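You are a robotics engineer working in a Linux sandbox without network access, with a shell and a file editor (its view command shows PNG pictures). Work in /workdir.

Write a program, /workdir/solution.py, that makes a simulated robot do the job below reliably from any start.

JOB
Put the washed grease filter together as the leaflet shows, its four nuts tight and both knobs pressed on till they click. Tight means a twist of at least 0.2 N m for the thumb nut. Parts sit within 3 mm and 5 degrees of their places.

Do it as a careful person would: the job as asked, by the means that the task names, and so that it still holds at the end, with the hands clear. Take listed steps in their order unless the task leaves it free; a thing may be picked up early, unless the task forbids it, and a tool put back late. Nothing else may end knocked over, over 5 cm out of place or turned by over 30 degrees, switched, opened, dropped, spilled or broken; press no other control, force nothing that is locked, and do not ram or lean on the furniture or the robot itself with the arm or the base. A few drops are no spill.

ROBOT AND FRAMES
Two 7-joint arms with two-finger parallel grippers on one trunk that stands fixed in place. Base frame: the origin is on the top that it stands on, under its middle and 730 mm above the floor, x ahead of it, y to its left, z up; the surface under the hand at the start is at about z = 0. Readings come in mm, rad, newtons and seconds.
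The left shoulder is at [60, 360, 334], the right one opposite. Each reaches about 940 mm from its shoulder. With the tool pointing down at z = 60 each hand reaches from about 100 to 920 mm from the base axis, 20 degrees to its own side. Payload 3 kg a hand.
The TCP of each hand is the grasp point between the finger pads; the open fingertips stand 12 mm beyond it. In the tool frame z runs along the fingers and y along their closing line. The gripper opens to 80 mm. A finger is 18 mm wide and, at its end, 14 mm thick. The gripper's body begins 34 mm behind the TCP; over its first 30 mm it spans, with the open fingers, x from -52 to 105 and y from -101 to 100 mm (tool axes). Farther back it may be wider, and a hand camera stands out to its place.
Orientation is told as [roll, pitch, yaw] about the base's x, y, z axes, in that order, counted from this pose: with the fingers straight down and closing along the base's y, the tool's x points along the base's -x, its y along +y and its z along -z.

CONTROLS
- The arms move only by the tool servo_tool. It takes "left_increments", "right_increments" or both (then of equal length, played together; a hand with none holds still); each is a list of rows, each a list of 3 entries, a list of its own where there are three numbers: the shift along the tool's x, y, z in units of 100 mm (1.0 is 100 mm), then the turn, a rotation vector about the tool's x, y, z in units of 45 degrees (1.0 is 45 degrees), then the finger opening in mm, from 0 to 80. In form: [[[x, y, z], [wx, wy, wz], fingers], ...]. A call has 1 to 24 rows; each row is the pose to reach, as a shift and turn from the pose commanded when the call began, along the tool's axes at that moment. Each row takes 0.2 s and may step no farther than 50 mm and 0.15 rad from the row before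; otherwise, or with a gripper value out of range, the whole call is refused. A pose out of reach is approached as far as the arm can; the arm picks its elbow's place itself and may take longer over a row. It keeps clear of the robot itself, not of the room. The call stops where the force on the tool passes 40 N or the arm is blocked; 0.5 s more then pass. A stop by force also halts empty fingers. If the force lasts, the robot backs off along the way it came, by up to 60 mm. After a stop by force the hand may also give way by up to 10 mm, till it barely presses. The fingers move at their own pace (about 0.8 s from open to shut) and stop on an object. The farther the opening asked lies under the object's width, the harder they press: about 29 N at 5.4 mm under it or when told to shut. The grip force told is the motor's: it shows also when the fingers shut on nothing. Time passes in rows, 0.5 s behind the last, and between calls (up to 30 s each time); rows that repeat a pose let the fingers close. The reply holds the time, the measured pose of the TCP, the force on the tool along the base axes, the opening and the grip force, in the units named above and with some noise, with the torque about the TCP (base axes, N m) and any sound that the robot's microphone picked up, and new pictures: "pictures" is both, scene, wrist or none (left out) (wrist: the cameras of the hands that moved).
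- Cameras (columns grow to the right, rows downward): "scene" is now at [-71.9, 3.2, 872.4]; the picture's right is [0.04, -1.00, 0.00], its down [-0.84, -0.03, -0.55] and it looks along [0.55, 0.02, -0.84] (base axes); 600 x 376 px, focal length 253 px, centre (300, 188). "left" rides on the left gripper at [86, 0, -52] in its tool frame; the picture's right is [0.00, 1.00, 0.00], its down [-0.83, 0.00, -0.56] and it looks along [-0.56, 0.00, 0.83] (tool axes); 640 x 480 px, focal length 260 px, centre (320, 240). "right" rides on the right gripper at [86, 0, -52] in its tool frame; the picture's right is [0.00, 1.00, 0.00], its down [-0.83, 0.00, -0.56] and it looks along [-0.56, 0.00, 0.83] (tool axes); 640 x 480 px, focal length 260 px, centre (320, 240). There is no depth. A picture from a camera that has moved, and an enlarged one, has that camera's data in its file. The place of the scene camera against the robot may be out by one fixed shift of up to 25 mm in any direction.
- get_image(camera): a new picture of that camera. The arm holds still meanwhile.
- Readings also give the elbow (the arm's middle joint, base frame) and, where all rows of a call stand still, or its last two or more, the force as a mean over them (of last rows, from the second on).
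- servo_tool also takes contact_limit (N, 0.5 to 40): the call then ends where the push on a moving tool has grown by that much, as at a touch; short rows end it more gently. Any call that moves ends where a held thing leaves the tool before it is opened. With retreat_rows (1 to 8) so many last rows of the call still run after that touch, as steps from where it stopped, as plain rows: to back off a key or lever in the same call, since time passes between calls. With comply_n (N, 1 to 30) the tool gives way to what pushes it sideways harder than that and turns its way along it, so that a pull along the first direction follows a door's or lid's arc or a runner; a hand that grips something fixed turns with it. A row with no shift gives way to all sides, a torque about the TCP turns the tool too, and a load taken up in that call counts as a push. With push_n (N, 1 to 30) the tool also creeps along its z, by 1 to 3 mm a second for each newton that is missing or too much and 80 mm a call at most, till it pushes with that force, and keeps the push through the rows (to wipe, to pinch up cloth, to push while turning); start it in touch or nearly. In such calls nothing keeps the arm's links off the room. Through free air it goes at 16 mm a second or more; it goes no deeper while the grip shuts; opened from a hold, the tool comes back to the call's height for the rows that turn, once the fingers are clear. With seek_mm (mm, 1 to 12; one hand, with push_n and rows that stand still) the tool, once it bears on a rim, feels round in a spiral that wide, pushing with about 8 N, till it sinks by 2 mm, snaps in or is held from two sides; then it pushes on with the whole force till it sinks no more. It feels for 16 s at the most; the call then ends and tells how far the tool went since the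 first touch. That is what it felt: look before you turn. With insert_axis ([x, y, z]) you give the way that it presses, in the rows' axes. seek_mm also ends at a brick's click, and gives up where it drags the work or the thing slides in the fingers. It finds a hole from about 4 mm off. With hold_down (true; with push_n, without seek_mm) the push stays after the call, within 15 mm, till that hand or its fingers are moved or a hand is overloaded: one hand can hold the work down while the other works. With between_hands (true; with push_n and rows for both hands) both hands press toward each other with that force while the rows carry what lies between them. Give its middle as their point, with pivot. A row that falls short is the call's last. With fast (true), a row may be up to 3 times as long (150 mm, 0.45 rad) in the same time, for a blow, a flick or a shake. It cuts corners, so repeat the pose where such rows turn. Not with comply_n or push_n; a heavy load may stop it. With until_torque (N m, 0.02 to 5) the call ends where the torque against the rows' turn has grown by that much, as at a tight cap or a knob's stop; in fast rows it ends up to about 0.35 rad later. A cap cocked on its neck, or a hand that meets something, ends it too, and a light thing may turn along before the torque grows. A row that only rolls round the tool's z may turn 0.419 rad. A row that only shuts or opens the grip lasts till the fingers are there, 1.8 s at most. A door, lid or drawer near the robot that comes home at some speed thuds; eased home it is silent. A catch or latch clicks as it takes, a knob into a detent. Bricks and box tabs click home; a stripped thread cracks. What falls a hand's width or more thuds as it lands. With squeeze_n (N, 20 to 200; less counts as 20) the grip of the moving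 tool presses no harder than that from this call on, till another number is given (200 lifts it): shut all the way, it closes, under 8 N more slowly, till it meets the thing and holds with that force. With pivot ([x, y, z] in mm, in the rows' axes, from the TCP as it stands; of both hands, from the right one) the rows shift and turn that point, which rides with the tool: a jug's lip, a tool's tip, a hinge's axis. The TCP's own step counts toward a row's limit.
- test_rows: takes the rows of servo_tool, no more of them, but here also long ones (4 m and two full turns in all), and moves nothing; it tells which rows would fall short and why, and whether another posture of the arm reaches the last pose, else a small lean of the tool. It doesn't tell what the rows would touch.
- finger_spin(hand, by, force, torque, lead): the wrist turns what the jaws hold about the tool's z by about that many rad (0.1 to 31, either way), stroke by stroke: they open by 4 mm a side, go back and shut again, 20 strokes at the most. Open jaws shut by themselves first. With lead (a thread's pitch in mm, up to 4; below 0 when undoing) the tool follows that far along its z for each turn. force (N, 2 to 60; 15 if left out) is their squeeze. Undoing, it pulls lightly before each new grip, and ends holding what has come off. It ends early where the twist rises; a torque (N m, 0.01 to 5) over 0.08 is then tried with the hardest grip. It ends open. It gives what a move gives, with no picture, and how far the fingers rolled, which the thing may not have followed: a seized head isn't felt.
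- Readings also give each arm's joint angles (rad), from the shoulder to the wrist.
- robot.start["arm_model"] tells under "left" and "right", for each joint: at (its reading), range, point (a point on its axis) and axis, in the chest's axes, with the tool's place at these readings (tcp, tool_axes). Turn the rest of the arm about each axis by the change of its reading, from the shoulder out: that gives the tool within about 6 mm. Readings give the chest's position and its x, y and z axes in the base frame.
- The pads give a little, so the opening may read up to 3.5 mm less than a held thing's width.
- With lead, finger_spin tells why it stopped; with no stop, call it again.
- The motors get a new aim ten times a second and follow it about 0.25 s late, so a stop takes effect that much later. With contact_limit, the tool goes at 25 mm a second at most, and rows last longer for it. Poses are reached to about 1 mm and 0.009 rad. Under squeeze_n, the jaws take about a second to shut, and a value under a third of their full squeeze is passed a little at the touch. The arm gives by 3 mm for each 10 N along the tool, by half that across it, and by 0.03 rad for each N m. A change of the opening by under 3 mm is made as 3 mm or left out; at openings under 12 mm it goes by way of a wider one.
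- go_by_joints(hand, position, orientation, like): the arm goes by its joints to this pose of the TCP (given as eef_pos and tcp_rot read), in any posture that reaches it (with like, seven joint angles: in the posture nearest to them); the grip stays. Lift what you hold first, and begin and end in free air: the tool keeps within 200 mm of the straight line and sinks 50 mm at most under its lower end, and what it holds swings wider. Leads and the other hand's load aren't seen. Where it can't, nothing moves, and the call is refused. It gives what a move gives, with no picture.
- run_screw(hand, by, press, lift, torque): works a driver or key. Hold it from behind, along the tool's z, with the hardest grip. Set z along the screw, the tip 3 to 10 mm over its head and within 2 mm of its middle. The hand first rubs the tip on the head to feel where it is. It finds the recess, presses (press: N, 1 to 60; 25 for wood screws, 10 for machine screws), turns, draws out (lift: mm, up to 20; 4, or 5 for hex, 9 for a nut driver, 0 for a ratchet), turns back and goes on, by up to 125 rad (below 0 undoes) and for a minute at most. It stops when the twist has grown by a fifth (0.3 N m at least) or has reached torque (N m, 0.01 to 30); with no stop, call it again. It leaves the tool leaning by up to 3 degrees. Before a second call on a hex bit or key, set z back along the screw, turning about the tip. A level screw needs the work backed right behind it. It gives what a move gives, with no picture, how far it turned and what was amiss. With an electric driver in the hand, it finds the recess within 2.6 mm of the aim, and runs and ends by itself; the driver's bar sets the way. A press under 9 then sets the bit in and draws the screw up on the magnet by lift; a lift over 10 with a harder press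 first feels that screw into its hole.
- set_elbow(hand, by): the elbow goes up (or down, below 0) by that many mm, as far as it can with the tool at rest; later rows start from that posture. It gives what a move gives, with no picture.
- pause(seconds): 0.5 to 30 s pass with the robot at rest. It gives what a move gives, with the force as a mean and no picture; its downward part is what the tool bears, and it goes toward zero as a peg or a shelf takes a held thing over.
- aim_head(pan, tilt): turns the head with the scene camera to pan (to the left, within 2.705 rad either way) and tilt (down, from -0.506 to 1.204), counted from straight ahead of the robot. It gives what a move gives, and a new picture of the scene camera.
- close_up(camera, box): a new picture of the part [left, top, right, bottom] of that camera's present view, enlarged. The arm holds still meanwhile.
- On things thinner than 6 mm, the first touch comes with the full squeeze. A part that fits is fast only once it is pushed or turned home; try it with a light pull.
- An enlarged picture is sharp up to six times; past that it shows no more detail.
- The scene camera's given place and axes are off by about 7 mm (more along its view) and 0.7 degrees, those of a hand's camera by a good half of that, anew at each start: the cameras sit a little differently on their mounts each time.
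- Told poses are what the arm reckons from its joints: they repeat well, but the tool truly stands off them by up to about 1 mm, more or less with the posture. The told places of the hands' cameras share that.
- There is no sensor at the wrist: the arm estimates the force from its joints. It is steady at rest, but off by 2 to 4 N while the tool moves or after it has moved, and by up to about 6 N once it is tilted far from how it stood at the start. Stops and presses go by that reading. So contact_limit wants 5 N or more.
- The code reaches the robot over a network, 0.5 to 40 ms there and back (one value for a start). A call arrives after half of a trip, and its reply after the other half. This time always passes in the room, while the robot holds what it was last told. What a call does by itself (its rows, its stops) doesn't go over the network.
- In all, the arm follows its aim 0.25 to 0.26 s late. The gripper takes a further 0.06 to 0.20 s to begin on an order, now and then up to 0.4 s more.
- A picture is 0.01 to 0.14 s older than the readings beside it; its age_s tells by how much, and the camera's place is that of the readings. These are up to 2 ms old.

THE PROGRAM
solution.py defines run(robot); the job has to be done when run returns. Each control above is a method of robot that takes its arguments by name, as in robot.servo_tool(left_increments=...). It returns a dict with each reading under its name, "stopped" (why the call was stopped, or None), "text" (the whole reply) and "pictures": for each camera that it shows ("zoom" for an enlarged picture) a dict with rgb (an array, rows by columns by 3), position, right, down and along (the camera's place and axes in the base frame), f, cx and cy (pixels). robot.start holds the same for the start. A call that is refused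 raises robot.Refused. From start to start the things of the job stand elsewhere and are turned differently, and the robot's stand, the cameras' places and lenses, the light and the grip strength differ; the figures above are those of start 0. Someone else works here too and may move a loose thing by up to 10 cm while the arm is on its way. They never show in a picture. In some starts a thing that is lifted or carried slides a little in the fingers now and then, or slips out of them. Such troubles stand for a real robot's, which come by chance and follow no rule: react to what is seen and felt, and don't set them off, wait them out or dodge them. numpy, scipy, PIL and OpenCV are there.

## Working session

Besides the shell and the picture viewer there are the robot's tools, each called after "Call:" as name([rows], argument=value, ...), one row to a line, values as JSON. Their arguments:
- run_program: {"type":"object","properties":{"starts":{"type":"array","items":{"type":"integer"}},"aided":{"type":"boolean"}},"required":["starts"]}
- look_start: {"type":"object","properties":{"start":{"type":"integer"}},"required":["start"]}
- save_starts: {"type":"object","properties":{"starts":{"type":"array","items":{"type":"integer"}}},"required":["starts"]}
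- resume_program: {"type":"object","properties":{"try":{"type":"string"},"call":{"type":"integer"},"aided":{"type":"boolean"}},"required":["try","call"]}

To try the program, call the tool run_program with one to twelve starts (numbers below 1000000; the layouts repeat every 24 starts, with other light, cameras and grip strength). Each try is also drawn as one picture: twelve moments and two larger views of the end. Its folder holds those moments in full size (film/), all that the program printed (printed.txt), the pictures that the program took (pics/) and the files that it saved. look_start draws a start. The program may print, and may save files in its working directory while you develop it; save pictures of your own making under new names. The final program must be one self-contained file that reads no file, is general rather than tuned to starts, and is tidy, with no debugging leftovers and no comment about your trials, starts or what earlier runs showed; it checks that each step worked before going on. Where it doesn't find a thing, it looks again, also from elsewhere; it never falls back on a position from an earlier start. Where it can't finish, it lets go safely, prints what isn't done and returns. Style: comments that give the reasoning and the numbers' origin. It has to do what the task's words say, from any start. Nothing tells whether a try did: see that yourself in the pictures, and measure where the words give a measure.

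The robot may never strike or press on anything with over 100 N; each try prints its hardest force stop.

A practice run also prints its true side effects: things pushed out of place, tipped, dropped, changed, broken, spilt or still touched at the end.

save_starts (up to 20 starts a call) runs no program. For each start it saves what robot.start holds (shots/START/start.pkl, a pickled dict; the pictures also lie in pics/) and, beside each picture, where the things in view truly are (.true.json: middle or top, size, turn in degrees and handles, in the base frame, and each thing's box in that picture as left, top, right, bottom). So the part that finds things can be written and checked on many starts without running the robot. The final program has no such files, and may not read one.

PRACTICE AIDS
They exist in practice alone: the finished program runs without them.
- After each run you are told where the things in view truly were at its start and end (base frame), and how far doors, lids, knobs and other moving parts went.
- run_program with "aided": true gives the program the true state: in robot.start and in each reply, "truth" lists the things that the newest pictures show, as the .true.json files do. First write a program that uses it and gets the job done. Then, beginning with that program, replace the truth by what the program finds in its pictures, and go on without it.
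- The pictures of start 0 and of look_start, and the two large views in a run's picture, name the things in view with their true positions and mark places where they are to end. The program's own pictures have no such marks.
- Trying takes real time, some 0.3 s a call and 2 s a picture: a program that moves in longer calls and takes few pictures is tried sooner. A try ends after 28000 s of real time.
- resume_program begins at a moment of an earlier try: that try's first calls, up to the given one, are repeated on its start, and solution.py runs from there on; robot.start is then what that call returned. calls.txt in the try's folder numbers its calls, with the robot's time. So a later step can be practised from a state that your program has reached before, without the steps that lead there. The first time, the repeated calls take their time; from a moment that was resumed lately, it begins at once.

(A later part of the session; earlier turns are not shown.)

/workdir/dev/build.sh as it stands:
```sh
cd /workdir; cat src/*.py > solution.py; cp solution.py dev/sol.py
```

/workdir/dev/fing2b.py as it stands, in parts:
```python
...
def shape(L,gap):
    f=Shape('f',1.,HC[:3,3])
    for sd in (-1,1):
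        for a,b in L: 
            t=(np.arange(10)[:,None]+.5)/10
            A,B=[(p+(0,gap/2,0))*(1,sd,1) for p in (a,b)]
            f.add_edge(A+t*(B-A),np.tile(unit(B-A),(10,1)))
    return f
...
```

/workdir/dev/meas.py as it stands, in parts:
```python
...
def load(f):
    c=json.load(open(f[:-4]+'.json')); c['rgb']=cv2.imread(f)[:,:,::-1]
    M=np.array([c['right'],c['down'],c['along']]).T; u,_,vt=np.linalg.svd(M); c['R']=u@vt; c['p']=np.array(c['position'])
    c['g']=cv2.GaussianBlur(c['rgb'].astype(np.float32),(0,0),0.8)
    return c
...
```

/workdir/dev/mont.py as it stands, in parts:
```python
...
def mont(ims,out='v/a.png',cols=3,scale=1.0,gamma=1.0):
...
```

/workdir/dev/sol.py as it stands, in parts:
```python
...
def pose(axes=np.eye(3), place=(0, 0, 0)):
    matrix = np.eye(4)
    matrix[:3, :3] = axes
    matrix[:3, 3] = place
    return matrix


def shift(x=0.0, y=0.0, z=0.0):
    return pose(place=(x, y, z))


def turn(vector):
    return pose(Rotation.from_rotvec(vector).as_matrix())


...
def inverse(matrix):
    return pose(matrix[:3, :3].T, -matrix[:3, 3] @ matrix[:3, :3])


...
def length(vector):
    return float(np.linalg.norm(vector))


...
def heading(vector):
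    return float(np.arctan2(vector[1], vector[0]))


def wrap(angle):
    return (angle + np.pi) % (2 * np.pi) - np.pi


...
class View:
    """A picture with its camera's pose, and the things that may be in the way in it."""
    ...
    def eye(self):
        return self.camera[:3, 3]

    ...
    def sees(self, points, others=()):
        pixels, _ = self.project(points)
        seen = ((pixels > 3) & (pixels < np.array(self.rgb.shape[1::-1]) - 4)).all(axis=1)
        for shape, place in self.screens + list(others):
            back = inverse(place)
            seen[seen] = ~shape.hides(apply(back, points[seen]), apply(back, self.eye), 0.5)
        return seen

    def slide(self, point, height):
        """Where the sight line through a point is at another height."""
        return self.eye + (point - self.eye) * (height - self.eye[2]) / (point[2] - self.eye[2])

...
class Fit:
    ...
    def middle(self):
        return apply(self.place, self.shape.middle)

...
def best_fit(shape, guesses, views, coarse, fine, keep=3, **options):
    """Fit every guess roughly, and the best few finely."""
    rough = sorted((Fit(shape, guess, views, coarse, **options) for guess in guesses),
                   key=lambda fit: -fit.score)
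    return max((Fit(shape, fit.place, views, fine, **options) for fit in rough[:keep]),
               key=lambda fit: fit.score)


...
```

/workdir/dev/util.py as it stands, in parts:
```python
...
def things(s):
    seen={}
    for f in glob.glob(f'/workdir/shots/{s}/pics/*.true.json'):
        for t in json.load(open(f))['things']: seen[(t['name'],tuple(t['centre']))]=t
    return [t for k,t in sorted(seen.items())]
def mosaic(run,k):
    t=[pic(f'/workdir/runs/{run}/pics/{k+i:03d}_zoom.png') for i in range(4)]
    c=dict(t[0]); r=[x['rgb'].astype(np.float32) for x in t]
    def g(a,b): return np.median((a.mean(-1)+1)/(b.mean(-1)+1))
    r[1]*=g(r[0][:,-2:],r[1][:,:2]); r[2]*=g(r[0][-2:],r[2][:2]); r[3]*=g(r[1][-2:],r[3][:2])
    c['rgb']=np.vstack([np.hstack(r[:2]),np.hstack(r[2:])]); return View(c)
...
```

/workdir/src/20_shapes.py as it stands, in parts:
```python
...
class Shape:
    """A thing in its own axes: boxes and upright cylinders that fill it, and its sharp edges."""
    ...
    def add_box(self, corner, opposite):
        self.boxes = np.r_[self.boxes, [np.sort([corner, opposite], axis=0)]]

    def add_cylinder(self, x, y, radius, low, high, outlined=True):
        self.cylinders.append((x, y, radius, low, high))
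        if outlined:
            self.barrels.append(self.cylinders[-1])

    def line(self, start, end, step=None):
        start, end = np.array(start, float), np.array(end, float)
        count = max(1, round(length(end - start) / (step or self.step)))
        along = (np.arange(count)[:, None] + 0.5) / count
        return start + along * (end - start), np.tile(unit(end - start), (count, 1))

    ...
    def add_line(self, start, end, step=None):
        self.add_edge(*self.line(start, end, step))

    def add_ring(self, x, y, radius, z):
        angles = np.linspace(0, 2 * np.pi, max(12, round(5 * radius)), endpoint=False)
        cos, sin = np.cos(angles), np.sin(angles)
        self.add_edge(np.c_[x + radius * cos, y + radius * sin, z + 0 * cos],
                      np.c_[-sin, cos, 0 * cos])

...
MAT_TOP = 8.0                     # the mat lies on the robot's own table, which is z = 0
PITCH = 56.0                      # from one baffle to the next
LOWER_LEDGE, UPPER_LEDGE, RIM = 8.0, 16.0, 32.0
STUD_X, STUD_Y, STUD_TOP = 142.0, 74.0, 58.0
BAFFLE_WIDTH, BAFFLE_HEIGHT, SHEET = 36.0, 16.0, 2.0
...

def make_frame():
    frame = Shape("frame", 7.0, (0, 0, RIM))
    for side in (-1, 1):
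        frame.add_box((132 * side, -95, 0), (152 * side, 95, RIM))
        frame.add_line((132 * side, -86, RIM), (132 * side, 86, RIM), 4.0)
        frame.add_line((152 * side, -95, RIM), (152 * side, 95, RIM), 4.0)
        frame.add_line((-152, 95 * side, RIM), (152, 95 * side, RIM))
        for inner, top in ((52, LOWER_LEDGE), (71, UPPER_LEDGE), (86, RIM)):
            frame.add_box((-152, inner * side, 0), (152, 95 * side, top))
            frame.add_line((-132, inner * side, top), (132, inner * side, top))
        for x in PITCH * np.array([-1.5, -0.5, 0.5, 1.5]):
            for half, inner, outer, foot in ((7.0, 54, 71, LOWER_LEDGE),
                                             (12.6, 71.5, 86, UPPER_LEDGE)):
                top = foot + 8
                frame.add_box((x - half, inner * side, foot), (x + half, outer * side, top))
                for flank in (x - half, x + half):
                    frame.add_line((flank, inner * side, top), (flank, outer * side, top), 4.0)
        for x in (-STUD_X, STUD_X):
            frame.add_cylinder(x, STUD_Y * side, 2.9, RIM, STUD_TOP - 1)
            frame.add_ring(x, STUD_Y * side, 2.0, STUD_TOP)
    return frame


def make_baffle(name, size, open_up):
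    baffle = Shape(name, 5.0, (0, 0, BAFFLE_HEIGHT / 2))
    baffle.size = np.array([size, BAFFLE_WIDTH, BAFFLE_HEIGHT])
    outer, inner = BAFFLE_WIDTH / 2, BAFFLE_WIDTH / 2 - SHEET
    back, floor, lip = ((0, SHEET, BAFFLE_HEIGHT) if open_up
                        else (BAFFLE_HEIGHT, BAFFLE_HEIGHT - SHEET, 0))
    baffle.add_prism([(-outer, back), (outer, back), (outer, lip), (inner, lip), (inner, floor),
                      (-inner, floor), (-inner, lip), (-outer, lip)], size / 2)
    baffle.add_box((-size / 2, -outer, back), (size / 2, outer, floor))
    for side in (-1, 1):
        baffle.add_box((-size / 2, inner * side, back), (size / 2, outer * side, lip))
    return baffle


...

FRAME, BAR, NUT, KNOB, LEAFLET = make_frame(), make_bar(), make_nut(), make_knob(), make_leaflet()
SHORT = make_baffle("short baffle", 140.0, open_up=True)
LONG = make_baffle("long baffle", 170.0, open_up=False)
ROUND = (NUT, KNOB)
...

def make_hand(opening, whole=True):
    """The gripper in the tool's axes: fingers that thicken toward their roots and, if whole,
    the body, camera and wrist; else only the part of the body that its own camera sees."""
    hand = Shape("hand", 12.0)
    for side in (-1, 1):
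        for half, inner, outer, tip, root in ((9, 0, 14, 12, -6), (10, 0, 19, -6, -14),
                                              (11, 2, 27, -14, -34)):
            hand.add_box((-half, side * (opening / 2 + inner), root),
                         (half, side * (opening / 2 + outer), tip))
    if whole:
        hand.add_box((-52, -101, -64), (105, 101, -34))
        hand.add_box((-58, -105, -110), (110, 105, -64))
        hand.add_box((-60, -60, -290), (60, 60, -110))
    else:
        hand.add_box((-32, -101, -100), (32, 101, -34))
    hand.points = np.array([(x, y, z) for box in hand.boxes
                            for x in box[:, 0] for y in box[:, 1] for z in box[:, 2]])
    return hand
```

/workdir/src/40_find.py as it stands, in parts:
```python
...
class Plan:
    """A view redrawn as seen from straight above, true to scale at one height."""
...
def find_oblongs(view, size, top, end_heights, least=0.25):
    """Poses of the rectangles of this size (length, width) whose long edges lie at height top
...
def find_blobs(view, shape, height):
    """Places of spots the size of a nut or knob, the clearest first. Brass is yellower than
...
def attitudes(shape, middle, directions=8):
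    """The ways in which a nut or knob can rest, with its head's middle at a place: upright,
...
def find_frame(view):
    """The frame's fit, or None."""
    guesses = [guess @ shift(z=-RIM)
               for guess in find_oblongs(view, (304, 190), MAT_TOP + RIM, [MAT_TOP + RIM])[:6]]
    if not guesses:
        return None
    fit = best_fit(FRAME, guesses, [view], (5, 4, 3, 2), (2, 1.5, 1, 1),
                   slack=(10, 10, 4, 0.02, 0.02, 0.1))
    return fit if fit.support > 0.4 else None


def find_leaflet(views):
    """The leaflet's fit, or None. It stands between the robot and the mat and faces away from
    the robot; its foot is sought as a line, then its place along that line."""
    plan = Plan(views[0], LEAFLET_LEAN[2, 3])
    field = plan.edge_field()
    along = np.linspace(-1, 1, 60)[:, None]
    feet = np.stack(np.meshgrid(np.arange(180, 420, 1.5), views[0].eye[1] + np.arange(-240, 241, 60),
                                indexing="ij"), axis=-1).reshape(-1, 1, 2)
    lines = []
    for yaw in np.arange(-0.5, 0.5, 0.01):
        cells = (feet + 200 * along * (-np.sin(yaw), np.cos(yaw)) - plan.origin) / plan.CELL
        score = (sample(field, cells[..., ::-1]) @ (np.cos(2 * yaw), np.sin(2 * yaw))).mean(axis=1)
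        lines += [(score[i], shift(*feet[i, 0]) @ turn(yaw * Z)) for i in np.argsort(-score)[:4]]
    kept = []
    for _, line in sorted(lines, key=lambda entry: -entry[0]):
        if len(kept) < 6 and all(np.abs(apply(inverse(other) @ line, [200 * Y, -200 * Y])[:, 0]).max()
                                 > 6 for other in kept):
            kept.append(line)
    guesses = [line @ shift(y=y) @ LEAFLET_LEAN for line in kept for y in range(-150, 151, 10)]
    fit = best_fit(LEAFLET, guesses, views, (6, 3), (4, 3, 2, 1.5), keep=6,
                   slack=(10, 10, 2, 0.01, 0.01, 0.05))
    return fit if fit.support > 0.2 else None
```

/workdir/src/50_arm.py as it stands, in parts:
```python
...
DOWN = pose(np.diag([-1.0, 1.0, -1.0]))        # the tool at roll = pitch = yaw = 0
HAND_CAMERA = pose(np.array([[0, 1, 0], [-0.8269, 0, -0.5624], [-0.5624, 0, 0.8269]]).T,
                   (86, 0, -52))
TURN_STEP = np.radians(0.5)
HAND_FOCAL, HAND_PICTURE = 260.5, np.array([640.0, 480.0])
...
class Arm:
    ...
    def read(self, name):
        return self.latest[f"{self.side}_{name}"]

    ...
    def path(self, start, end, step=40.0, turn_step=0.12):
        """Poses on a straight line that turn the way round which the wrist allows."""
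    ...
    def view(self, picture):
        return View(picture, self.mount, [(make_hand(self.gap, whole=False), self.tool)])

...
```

```bash
cd /workdir && python3 - <<'E'
s=open('src/20_shapes.py').read()
a=s.index('def make_frame():'); b=s.index('def make_baffle(')
s=s[:a]+'''def make_frame():
    """Its edges are bevelled, and so show up to 0.8 mm inside the true corners."""
    frame = Shape("frame", 7.0, (0, 0, RIM))
    for side in (-1, 1):
        frame.add_box((131.2 * side, -95, 0), (151.5 * side, 95, RIM))
        frame.add_line((131.2 * side, -86, RIM), (131.2 * side, 86, RIM), 4.0)
        frame.add_line((151.5 * side, -95, RIM), (151.5 * side, 95, RIM), 4.0)
        frame.add_line((-131, 95 * side, 31.3), (131, 95 * side, 31.3))
        for inner, top in ((52.5, 7.2), (71.4, 15.2), (86.2, 31.3)):
            frame.add_box((-132, inner * side, 0), (132, 95 * side, top))
            frame.add_line((-131, inner * side, top), (131, inner * side, top))
        for x in PITCH * np.array([-1.5, -0.5, 0.5, 1.5]):
            for half, inner, outer, top in ((7.0, 54, 70.5, 16.5), (12.5, 72, 85.5, 24.7)):
                frame.add_box((x - half, inner * side, 0), (x + half, outer * side, top))
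                for flank in (x - half, x + half):
                    frame.add_line((flank, inner * side, top), (flank, outer * side, top), 4.0)
        for x in (-STUD_X, STUD_X):
            frame.add_cylinder(x, STUD_Y * side, 2.9, RIM, STUD_TOP - 1)
            frame.add_ring(x, STUD_Y * side, 2.0, STUD_TOP)
    return frame


'''+s[b:]
a=s.index('def make_hand(')
s=s[:a]+'''def make_hand(opening):
    """The gripper in the tool's axes, as the other hand's camera shows it from the side."""
    hand = Shape("hand", 12.0)
    for side in (-1, 1):
        for half, inner, outer, tip, root in ((9, 0, 14.3, 12, -5), (10, 0, 19.5, -5, -13),
                                              (10.5, 2, 25.5, -13, -34)):
            hand.add_box((-half, side * (opening / 2 + inner), root),
                         (half, side * (opening / 2 + outer), tip))
    hand.add_box((-22, -101, -46), (22, 101, -34))
    hand.add_box((-32, -104, -105), (32, 104, -46))
    hand.add_box((-52, -45, -105), (-32, 45, -42))         # the box opposite the camera
    hand.add_box((-55, -55, -290), (55, 55, -105))         # the wrist
    hand.points = np.array([(x, y, z) for box in hand.boxes
                            for x in box[:, 0] for y in box[:, 1] for z in box[:, 2]])
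    return hand


def make_finger_edges(opening):
    """The straight edges that a hand's camera sees of its own fingers, in the tool's axes,
    measured from how they move as the fingers open."""
    fingers = Shape("fingers", 1.0, HAND_CAMERA[:3, 3])
    for start, end in (((8.24, 9.53, 10.11), (8.60, 9.44, -2.08)),
                       ((9.05, 14.13, 8.83), (9.15, 14.21, -2.65)),
                       ((9.22, 15.14, -6.02), (10.29, 22.64, -18.97)),
                       ((8.65, 7.86, -6.17), (9.86, 15.43, -19.40)),
                       ((10.36, 25.20, -22.60), (10.41, 25.24, -29.10)),
                       ((10.16, 11.58, -24.00), (10.09, 11.52, -29.71)),
                       ((8.68, 7.31, -6.01), (8.48, 0.69, -5.86)),
                       ((-9.51, 6.31, -5.80), (-9.50, 0.61, -5.65)),
                       ((7.06, 10.34, 10.81), (6.09, 3.33, 11.41))):
        for side in (-1, 1):
            fingers.add_line(*((np.array([start, end]) + opening / 2 * Y) * (1, side, 1)))
    return fingers
'''
s=s.replace("def make_hand(opening):",'''HAND_CAMERA = pose(np.array([[0, 1, 0], [-0.8269, 0, -0.5623], [-0.5623, 0, 0.8269]]).T,
                   (86.36, 0, -52.06))          # as the readings tell it, in the tool's axes


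def make_hand(opening):''')
open('src/20_shapes.py','w').write(s)
s=open('src/50_arm.py').read()
a=s.index('HAND_CAMERA = '); b=s.index('TURN_STEP')
s=s[:a]+s[b:]
s=s.replace("make_hand(self.gap, whole=False)","make_hand(self.gap)")
open('src/50_arm.py','w').write(s)
s=open('src/40_find.py').read()
s+='''

def find_mount(view, opening):
    """The hand camera's true pose in its told one, from where its fingers show; or None.
    It is off by some 2.3 mm across its view, 3.6 mm along it and 0.25 degrees."""
    tool = view.told @ inverse(HAND_CAMERA)
    guesses = [shift(*view.told[:3, :3] @ (right, down, along)) @ tool for right in range(-6, 7, 3)
               for down in range(-6, 7, 4) for along in (-6, 0, 6)]
    fit = best_fit(make_finger_edges(opening), guesses, [view], (3, 2, 1.5), (1, 0.7, 0.5, 0.3),
                   slack=(4, 4, 4, 0.01, 0.01, 0.01))
    return inverse(view.told) @ tool @ inverse(fit.place) @ view.told if fit.support > 0.6 else None


'''
open('src/40_find.py','w').write(s.replace("else None\n\n\n\n\ndef","else None\n\n\ndef"))
E
sh dev/build.sh; cd dev; cat >> util.py <<'E'
import pickle,functools,os
@functools.lru_cache(None)
def mount_of(s,h):
    f=f'/workdir/dev/mounts/{s}{h}.npy'
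    if not os.path.exists(f):
        os.makedirs('/workdir/dev/mounts',exist_ok=True)
        d=pickle.load(open(f'/workdir/shots/{s}/start.pkl','rb')); np.save(f,find_mount(View(d['pictures'][h]),80))
    return np.load(f)
def sview(s,h):
    v=mosaic(f'008_start{s}',3 if h=='right' else 7); v.mount=mount_of(s,h); v.screens=[(make_hand(0),v.told@inverse(HAND_CAMERA))]; return v
E
cat > t3.py <<'E'
from util import *
ims=[]
for s in range(12):
    F=[x['centre'] for x in things(s) if 'frame' in x['name']][0]; row=[]
    for h,sg in (('right',-1),('left',1)):
        v=sview(s,h); f=find_frame(v); p=Plan(v,8.); r,g,b=np.moveaxis(np.log(p.rgb+12),2,0); c=cv2.GaussianBlur(b-r,(0,0),1)
        xs=p.origin[0]+np.arange(p.size[0])*p.CELL-F[0]; ys=p.origin[1]+np.arange(p.size[1])*p.CELL-F[1]
        a=np.median(np.gradient(c,axis=0)[:,(ys*sg>150)&(ys*sg<400)],axis=1); d=np.median(np.gradient(c,axis=1)[(xs>-100)&(xs<200)],axis=0)*-sg*(ys*sg>300)
        row+=[np.round(f.middle-F,1),round(f.support,2),round(xs[np.argmax(a*(xs<0))]),round(xs[np.argmin(a*(xs>150)*(xs<250))]),round(ys[np.argmax(d)])]
        if s in (0,4,7,11): ims.append(np.clip(p.rgb[:,:,::-1],0,255).astype(np.uint8))
    print(s,*row)
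mont(ims,out='../v/a.png',cols=2,scale=.8)
E
python3 t3.py
```

```text
0 [1.  0.6 1.5] 0.75 -111 200 -459 [2.4 0.3 1.5] 0.75 -114 237 706
1 [-0.1 -0.5  2.3] 0.78 -113 236 -459 [ 0.2 -0.7  1.5] 0.77 -116 249 713
2 [0.  0.1 1.6] 0.76 -115 180 -460 [0.  0.8 1.2] 0.8 -115 245 723
3 [ 0.5 -0.4  1.7] 0.77 -113 184 -460 [ 0.8  0.7 -0. ] 0.7 -116 235 739
4 [ 0.8 -0.9  1.1] 0.79 -115 234 -461 [2.7 0.7 1.4] 0.68 -112 151 724
5 [ 1.8 -0.6  1.2] 0.78 -114 181 -461 [0.2 1.3 1. ] 0.8 -114 240 704
6 [0.5 0.3 1.3] 0.78 -113 237 -459 [ 1.6 -0.3  1.5] 0.8 -113 237 727
7 [1.1 1.2 2.2] 0.72 -112 181 -457 [-1.7  1.7  0.6] 0.77 -116 230 711
8 [ 1.5 -0.6  1. ] 0.76 -112 181 -460 [-1.6 -0.1  0.4] 0.77 -118 231 719
9 [ 1.1 -0.1  2. ] 0.69 -114 238 -459 [-0.1  1.   0.5] 0.78 -114 236 461
10 [ 0.6 -0.2  0.1] 0.74 -115 179 -460 [ 0.7 -0.1  1.6] 0.8 -114 234 669
11 [2.9 0.8 2. ] 0.78 -108 244 -458 [ 0.5 -0.4  1.4] 0.79 -96 242 718
```

View /workdir/v/a.png

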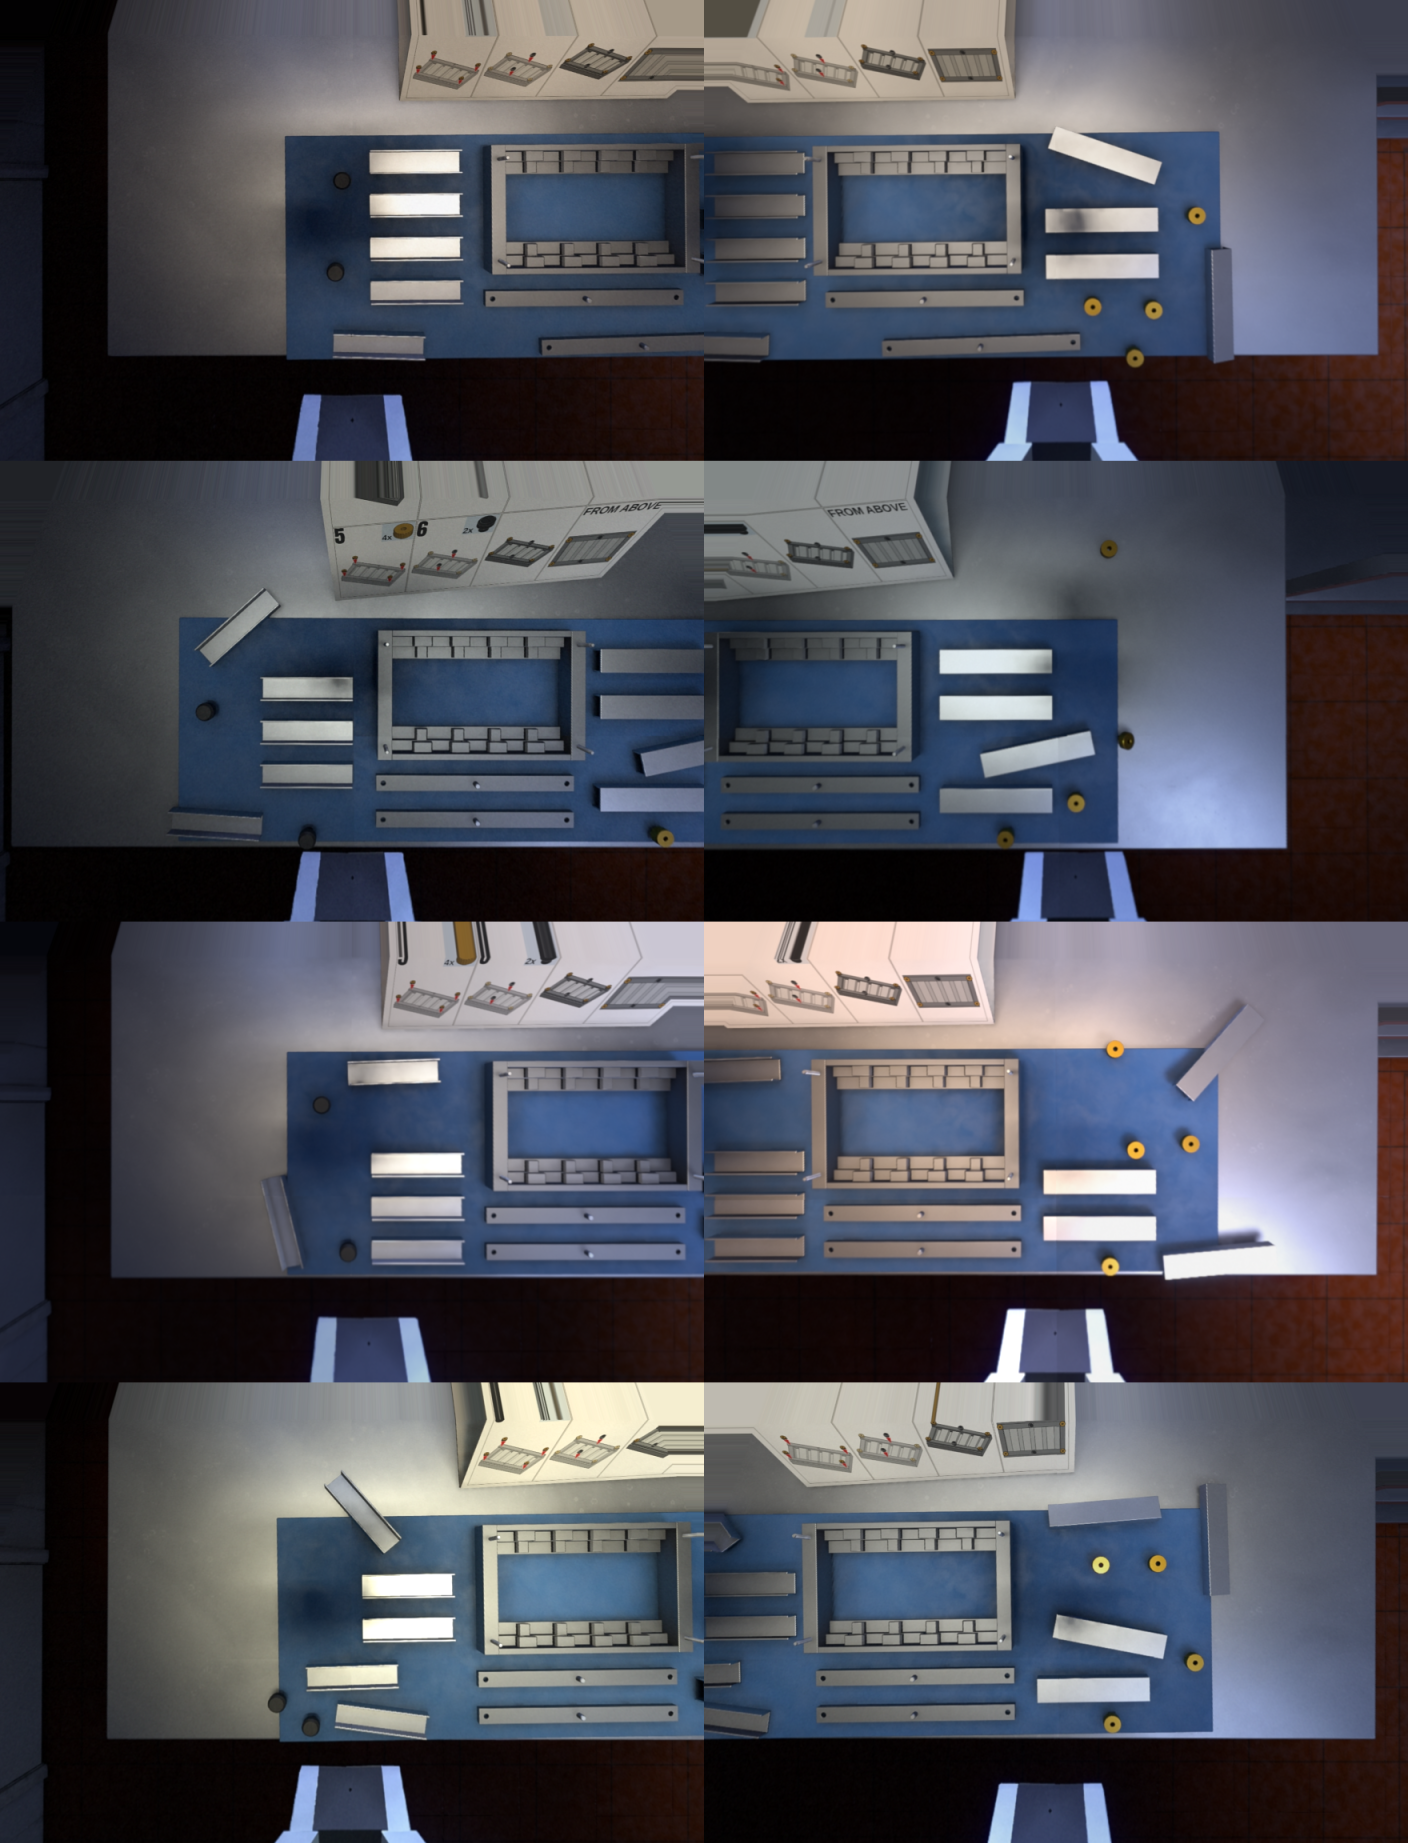

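```bash
cd /workdir && python3 - <<'E'
s=open('src/20_shapes.py').read()
s=s.replace('''FRAME, BAR, NUT, KNOB, LEAFLET =''','''def make_mat():
    mat = Shape("mat", 10.0, (0, 0, MAT_TOP))
    mat.add_box((-175, -460, 0), (175, 460, MAT_TOP))
    for side in (-1, 1):
        mat.add_line((175 * side, -460, MAT_TOP), (175 * side, 460, MAT_TOP))
        mat.add_line((-175, 460 * side, MAT_TOP), (175, 460 * side, MAT_TOP), 5.0)
    return mat


MAT = make_mat()
FRAME, BAR, NUT, KNOB, LEAFLET =''')
open('src/20_shapes.py','w').write(s)
s=open('src/40_find.py').read()
s=s.replace('''def find_leaflet(views):
    """The leaflet's fit, or None. It stands between the robot and the mat and faces away from
    the robot; its foot is sought as a line, then its place along that line."""''','''def find_mat(views, frame):
    """The mat's fit, or None. The frame stands on it, and as a rule 61 mm before its middle."""
    usual = shift(*frame[:2, 3]) @ turn(wrap(2 * heading(frame[:3, 0]) - np.pi) / 2 * Z) @ shift(61)
    for spread in ([0], range(-100, 101, 20)):
        fit = best_fit(MAT, [usual @ shift(x, y) for x in spread for y in spread], views, (12, 6),
                       (4, 3, 2), slack=(20, 20, 1, 0.003, 0.003, 0.1), others=[(FRAME, frame)])
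        if fit.support > 0.4:
            return fit
    return None


def find_leaflet(views, mat):
    """The leaflet's fit, or None. It stands between the robot and the mat and faces away from
    the robot; its foot is sought as a line, then its place along that line."""''')
s=s.replace("np.arange(180, 420, 1.5)","np.arange(140, mat[0, 3] - 185, 1.5)")
s=s.replace('''def find_mount(''','''def find_parts(view, shape, screens):
    """Fits of what may be loose parts of one kind, lying on the mat or across its edge."""
    def in_sight(places, count):
        points = np.array([place[:3, 3] for place in places]).reshape(-1, 3)
        return [place for place, seen in zip(places, view.sees(points, screens)) if seen][:count]

    fits = []
    if shape in ROUND:
        for spot in in_sight([shift(*p) for p in find_blobs(view, shape, MAT_TOP + 12)], 10):
            guesses = attitudes(shape, view.slide(spot[:3, 3], MAT_TOP + 7))
            fits.append(best_fit(shape, guesses, [view], (4, 2.5), (2, 1.5, 1), others=screens,
                                 slack=(6, 6, 6, 0.2, 0.2, 0.3)))
        return fits
    height = shape.size[2]
    top = MAT_TOP + height
    for spot in in_sight(find_oblongs(view, shape.size[:2], top, [top, MAT_TOP + SHEET]), 40):
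        # Across the mat's edge, a baffle rolls by up to 14 degrees and sinks by up to 8 mm.
        guesses = [shift(*view.slide(spot[:3, 3], top - sunk)) @ pose(spot[:3, :3])
                   @ turn(roll * X) @ shift(z=-height)
                   for roll, sunk in ((0, 0), (0, 8), (0.24, 4), (-0.24, 4))]
        fits.append(best_fit(shape, guesses, [view], (3, 2), (1.5, 1, 1), keep=1, others=screens,
                             slack=(6, 6, 3, 0.1, 0.03, 0.1), axes=spot[:3, :3]))
    return fits


def find_mount(''')
open('src/40_find.py','w').write(s)
E
sh dev/build.sh; cd dev; cat > t4.py <<'E'
from util import *
import sys
NM={SHORT:'short baffle',LONG:'long baffle',BAR:'clamp bar',KNOB:'lifting knob',NUT:'thumb nut'}
out={}
for s in map(int,sys.argv[1:]):
    t=time.time(); th=things(s); vs={h:sview(s,h) for h in ('right','left')}
    fr=max((find_frame(v) for v in vs.values()),key=lambda f:f.score); mat=find_mat(list(vs.values()),fr.place)
    o=sorted(vs.values(),key=lambda v:abs(v.eye[1]-fr.place[1,3])); l=find_leaflet(o,mat.place)
    print(s,'mat',mat.middle-fr.middle,round(mat.support,2),'leaflet',l.middle,round(heading(l.place[:3,0]),2),round(l.support,2),round(time.time()-t))
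    for sh,h in ((SHORT,'right'),(LONG,'left'),(BAR,'right'),(KNOB,'right'),(NUT,'left')):
        t=time.time(); fits=find_parts(vs[h],sh,[(FRAME,fr.place),(LEAFLET,l.place)])
        T=[np.array(x['centre']) for x in th if x['name']==NM[sh]]
        good=[round(max([f.support for f in fits if length(f.middle[:2]-c[:2])<8],default=-1),2) for c in T]
        bad=sorted([(round(f.support,2),*np.round(f.middle).astype(int).tolist()) for f in fits if min([length(f.middle[:2]-c[:2]) for c in T]+[99])>25],reverse=True)[:4 if sh is NUT else 2]
        print('   ',sh.name,good,bad,round(time.time()-t))
E
export OMP_NUM_THREADS=1; (python3 t4.py 0 3 4 6 7 8 > /tmp/a.txt 2>&1 &  python3 t4.py 9 10 11 1 2 5 > /tmp/b.txt 2>&1; wait); cat /tmp/a.txt /tmp/b.txt
```

```text
0 mat [ 59.19   0.31 -30.86] 0.77 leaflet [285.86 -47.29   4.54] 0.02 0.78 9
    short baffle [0.84, 0.78, 0.71, 0.64, 0.67] [(0.6, 549, -233, 13), (0.58, 521, 116, 17)] 4
    long baffle [0.9, 0.95, 0.84, 0.8] [(0.94, 384, 88, 15), (0.93, 385, -25, 16)] 4
    clamp bar [0.81, -1] [(0.7, 517, 40, 9), (0.55, 517, 23, 12)] 6
    knob [-1, 0.48] [(0.43, 470, 211, 15), (0.36, 547, 209, 11)] 1
    thumb nut [0.71, 0.68] [(0.83, 606, 285, 16), (0.79, 465, 440, 23), (0.4, 594, -119, 16), (0.4, 479, 218, 15)] 1
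3 mat [ 59.74   1.43 -30.73] 0.88 leaflet [304.05 -86.02   4.14] -0.07 0.81 8
    short baffle [0.82, 0.64, 0.68, 0.62, 0.73] [(0.67, 571, -176, 8), (0.62, 428, -212, 12)] 4
    long baffle [0.94, 0.87, 0.75, 0.84] [(0.9, 429, -100, 12), (0.89, 430, -156, 12)] 4
    clamp bar [0.83, 0.76] [(0.67, 563, -152, 9), (0.53, 398, -460, 10)] 6
    knob [-1, 0.32] [(0.35, 499, -862, 12), (0.34, 738, -407, 13)] 1
    thumb nut [0.56, -1] [(0.81, 625, 251, 16), (0.57, 416, 208, 17), (0.53, 381, 587, 12), (0.38, 433, 206, 15)] 1
4 mat [ 60.02   1.48 -29.61] 0.73 leaflet [ 329.31 -147.77    3.  ] 0.09 0.76 8
    short baffle [0.69, 0.76, 0.61, 0.58, 0.63] [(0.69, 562, -108, 8), (0.65, 517, -398, 16)] 4
    long baffle [0.95, 0.92, 0.83, 0.86] [(0.91, 423, -86, 12), (0.83, 423, -128, 12)] 4
    clamp bar [0.84, 0.81] [(0.55, 388, -140, 9), (0.54, 555, -140, 8)] 7
    knob [0.42, -1] [(0.59, 513, 46, 14), (0.55, 443, 46, 14)] 1
    thumb nut [0.76, 0.65] [(0.84, 272, 304, 20), (0.62, 564, 331, 16), (0.51, 448, 212, 15), (0.43, 429, 210, 15)] 1
6 mat [ 59.72   0.16 -30.82] 0.82 leaflet [291.15  58.52   6.07] -0.12 0.82 9
    short baffle [0.81, 0.65, 0.71, 0.64, 0.7] [(0.58, 379, -16, 16), (0.57, 519, 2, 17)] 4
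    long baffle [0.72, 0.96, 0.88, 0.88] [(0.95, 380, -59, 8), (0.85, 380, -44, 12)] 4
    clamp bar [0.83, 0.81] [(0.7, 514, 17, 9), (0.59, 513, 0, 12)] 6
    knob [0.28, 0.46] [(0.4, 546, 190, 13), (0.4, 367, -145, 16)] 2
    thumb nut [0.87, 0.92] [(0.76, 629, 401, 21), (0.76, 614, 472, 16), (0.51, 376, -235, 14), (0.37, 575, -188, 15)] 1
7 mat [ 62.91  -0.39 -30.38] 0.7 leaflet [292.18 -77.72   6.18] 0.01 0.82 8
    short baffle [0.71, 0.64, 0.65, 0.57, 0.63] [(0.61, 541, -234, 11), (0.58, 376, -26, 15)] 4
    long baffle [0.5, 0.89, 0.8, 0.4] [(0.94, 512, 88, 16), (0.94, 373, -26, 16)] 4
    clamp bar [0.78, 0.78] [(0.83, 382, 43, 5), (0.77, 382, 28, 5)] 7
    knob [-1, 0.35] [(0.46, 339, -263, 18), (0.44, 529, -122, 17)] 2
    thumb nut [0.81, 0.63] [(0.89, 331, 320, 23), (0.77, 474, 432, 23), (0.41, 637, -120, 16), (0.4, 582, -120, 16)] 1
8 mat [ 60.67   0.24 -29.37] 0.7 leaflet [290.66  -0.04   2.63] 0.03 0.79 9
    short baffle [0.77, 0.71, 0.61, 0.58, 0.56] [(0.6, 366, 2, 16), (0.6, 366, -146, 16)] 4
    long baffle [0.93, 0.93, 0.87, 0.88] [(0.9, 363, -35, 17), (0.88, 503, -34, 8)] 4
    clamp bar [0.76, 0.76] [(0.78, 372, -80, 4), (0.73, 372, -90, 5)] 7
    knob [0.85, 0.42] [(0.59, 454, 100, 14), (0.57, 597, 99, 16)] 2
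    thumb nut [0.57, 0.59] [(0.96, 431, 331, 23), (0.8, 641, 263, 22), (0.45, 361, 635, 13), (0.43, 624, -275, 15)] 1
9 mat [ 60.35  -0.97 -28.88] 0.74 leaflet [278.34  52.03   4.43] -0.05 0.83 9
    short baffle [0.67, 0.72, 0.63, 0.57, 0.61] [(0.65, 380, -12, 14), (0.61, 381, 133, 15)] 4
    long baffle [0.54, 0.86, 0.86, 0.87] [(0.93, 379, 105, 16), (0.92, 379, -8, 16)] 4
    clamp bar [0.77, 0.77] [(0.79, 386, 60, 5), (0.65, 386, 42, 13)] 6
    knob [0.57, 0.35] [(0.42, 532, -106, 17), (0.4, 669, 224, 20)] 2
    thumb nut [0.86, 0.75] [(0.93, 396, 272, 28), (0.79, 440, 488, 23), (0.45, 656, 784, 14), (0.45, 469, 784, 14)] 1
10 mat [ 59.78  -0.41 -31.19] 0.84 leaflet [263.61 -45.07   3.04] -0.02 0.92 8
    short baffle [0.77, 0.61, 0.68, 0.55, 0.66] [(0.61, 501, -41, 17), (0.57, 362, 95, 15)] 4
    long baffle [0.96, 0.94, 0.84, 0.88] [(0.93, 362, 73, 16), (0.93, 361, -37, 16)] 4
    clamp bar [0.8, 0.79] [(0.63, 329, 49, 8), (0.62, 329, 28, 9)] 6
    knob [0.75, 0.38] [(0.45, 555, -331, 13), (0.45, 381, 199, 15)] 1
    thumb nut [0.69, 0.53] [(0.93, 329, 199, 24), (0.88, 334, 363, 23), (0.52, 623, -177, 16), (0.42, 625, -132, 16)] 1
11 mat [ 62.09   1.52 -31.31] 0.73 leaflet [282.03  50.41   2.5 ] 0.06 0.81 8
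    short baffle [0.65, 0.78, 0.64, 0.7, 0.65] [(0.71, 379, -41, 14), (0.7, 379, -7, 15)] 4
    long baffle [0.69, 0.75, 0.88, 0.88] [(0.95, 376, 76, 16), (0.93, 377, -49, 8)] 4
    clamp bar [0.84, 0.83] [(0.83, 384, 32, 5), (0.76, 384, 16, 4)] 6
    knob [0.29, 0.4] [(0.48, 704, -276, 15), (0.43, 608, 204, 16)] 1
    thumb nut [0.93, 0.71] [(0.96, 415, 298, 25), (0.81, 560, 438, 25), (0.42, 583, 161, 16), (0.4, 643, -130, 17)] 1
1 mat [ 60.05  -0.11 -32.06] 0.92 leaflet [281.91 -35.72   5.91] -0.06 0.86 9
    short baffle [0.75, 0.76, 0.7, 0.66, 0.69] [(0.7, 506, -34, 17), (0.69, 506, 66, 17)] 4
    long baffle [0.95, 0.95, 0.87, 0.88] [(0.92, 367, 74, 16), (0.92, 367, -33, 16)] 4
    clamp bar [0.86, 0.84] [(0.76, 501, 23, 5), (0.64, 501, 12, 4)] 6
    knob [0.39, 0.43] [(0.47, 530, 206, 12), (0.43, 425, -131, 16)] 2
    thumb nut [0.81, 0.72] [(0.88, 330, 416, 25), (0.7, 646, 430, 22), (0.43, 631, -126, 18), (0.4, 577, -128, 16)] 2
2 mat [ 59.45  -0.8  -29.14] 0.83 leaflet [294.08 -80.92   3.12] -0.06 0.84 8
    short baffle [0.84, 0.81, 0.68, 0.7, 0.67] [(0.63, 510, 44, 16), (0.63, 370, -11, 16)] 4
    long baffle [0.84, 0.88, 0.85, 0.89] [(0.97, 370, -51, 8), (0.9, 510, 65, 8)] 4
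    clamp bar [0.82, -1] [(0.67, 504, 24, 9), (0.61, 337, 46, 9)] 7
    knob [0.46, -1] [(0.46, 534, 196, 13), (0.39, 602, 196, 15)] 2
    thumb nut [0.79, 0.85] [(0.81, 652, 268, 22), (0.56, 640, 480, 17), (0.46, 632, -178, 15), (0.42, 578, -133, 16)] 1
5 mat [ 61.19  -1.7  -26.43] 0.91 leaflet [294.07 -83.14   1.6 ] -0.01 0.82 9
    short baffle [0.65, 0.74, 0.63, 0.69, 0.67] [(0.68, 376, -24, 15), (0.65, 376, 22, 15)] 4
    long baffle [0.96, 0.93, 0.85, 0.88] [(0.97, 375, 94, 16), (0.9, 375, 40, 17)] 4
    clamp bar [0.14, -1] [(0.77, 382, 47, 5), (0.59, 382, 25, 13)] 7
    knob [0.65, 0.36] [(0.66, 397, 214, 15), (0.37, 466, 214, 14)] 1
    thumb nut [0.84, 0.76] [(0.96, 349, 226, 23), (0.58, 314, 416, 17), (0.54, 636, -159, 15), (0.46, 532, 223, 15)] 1
```

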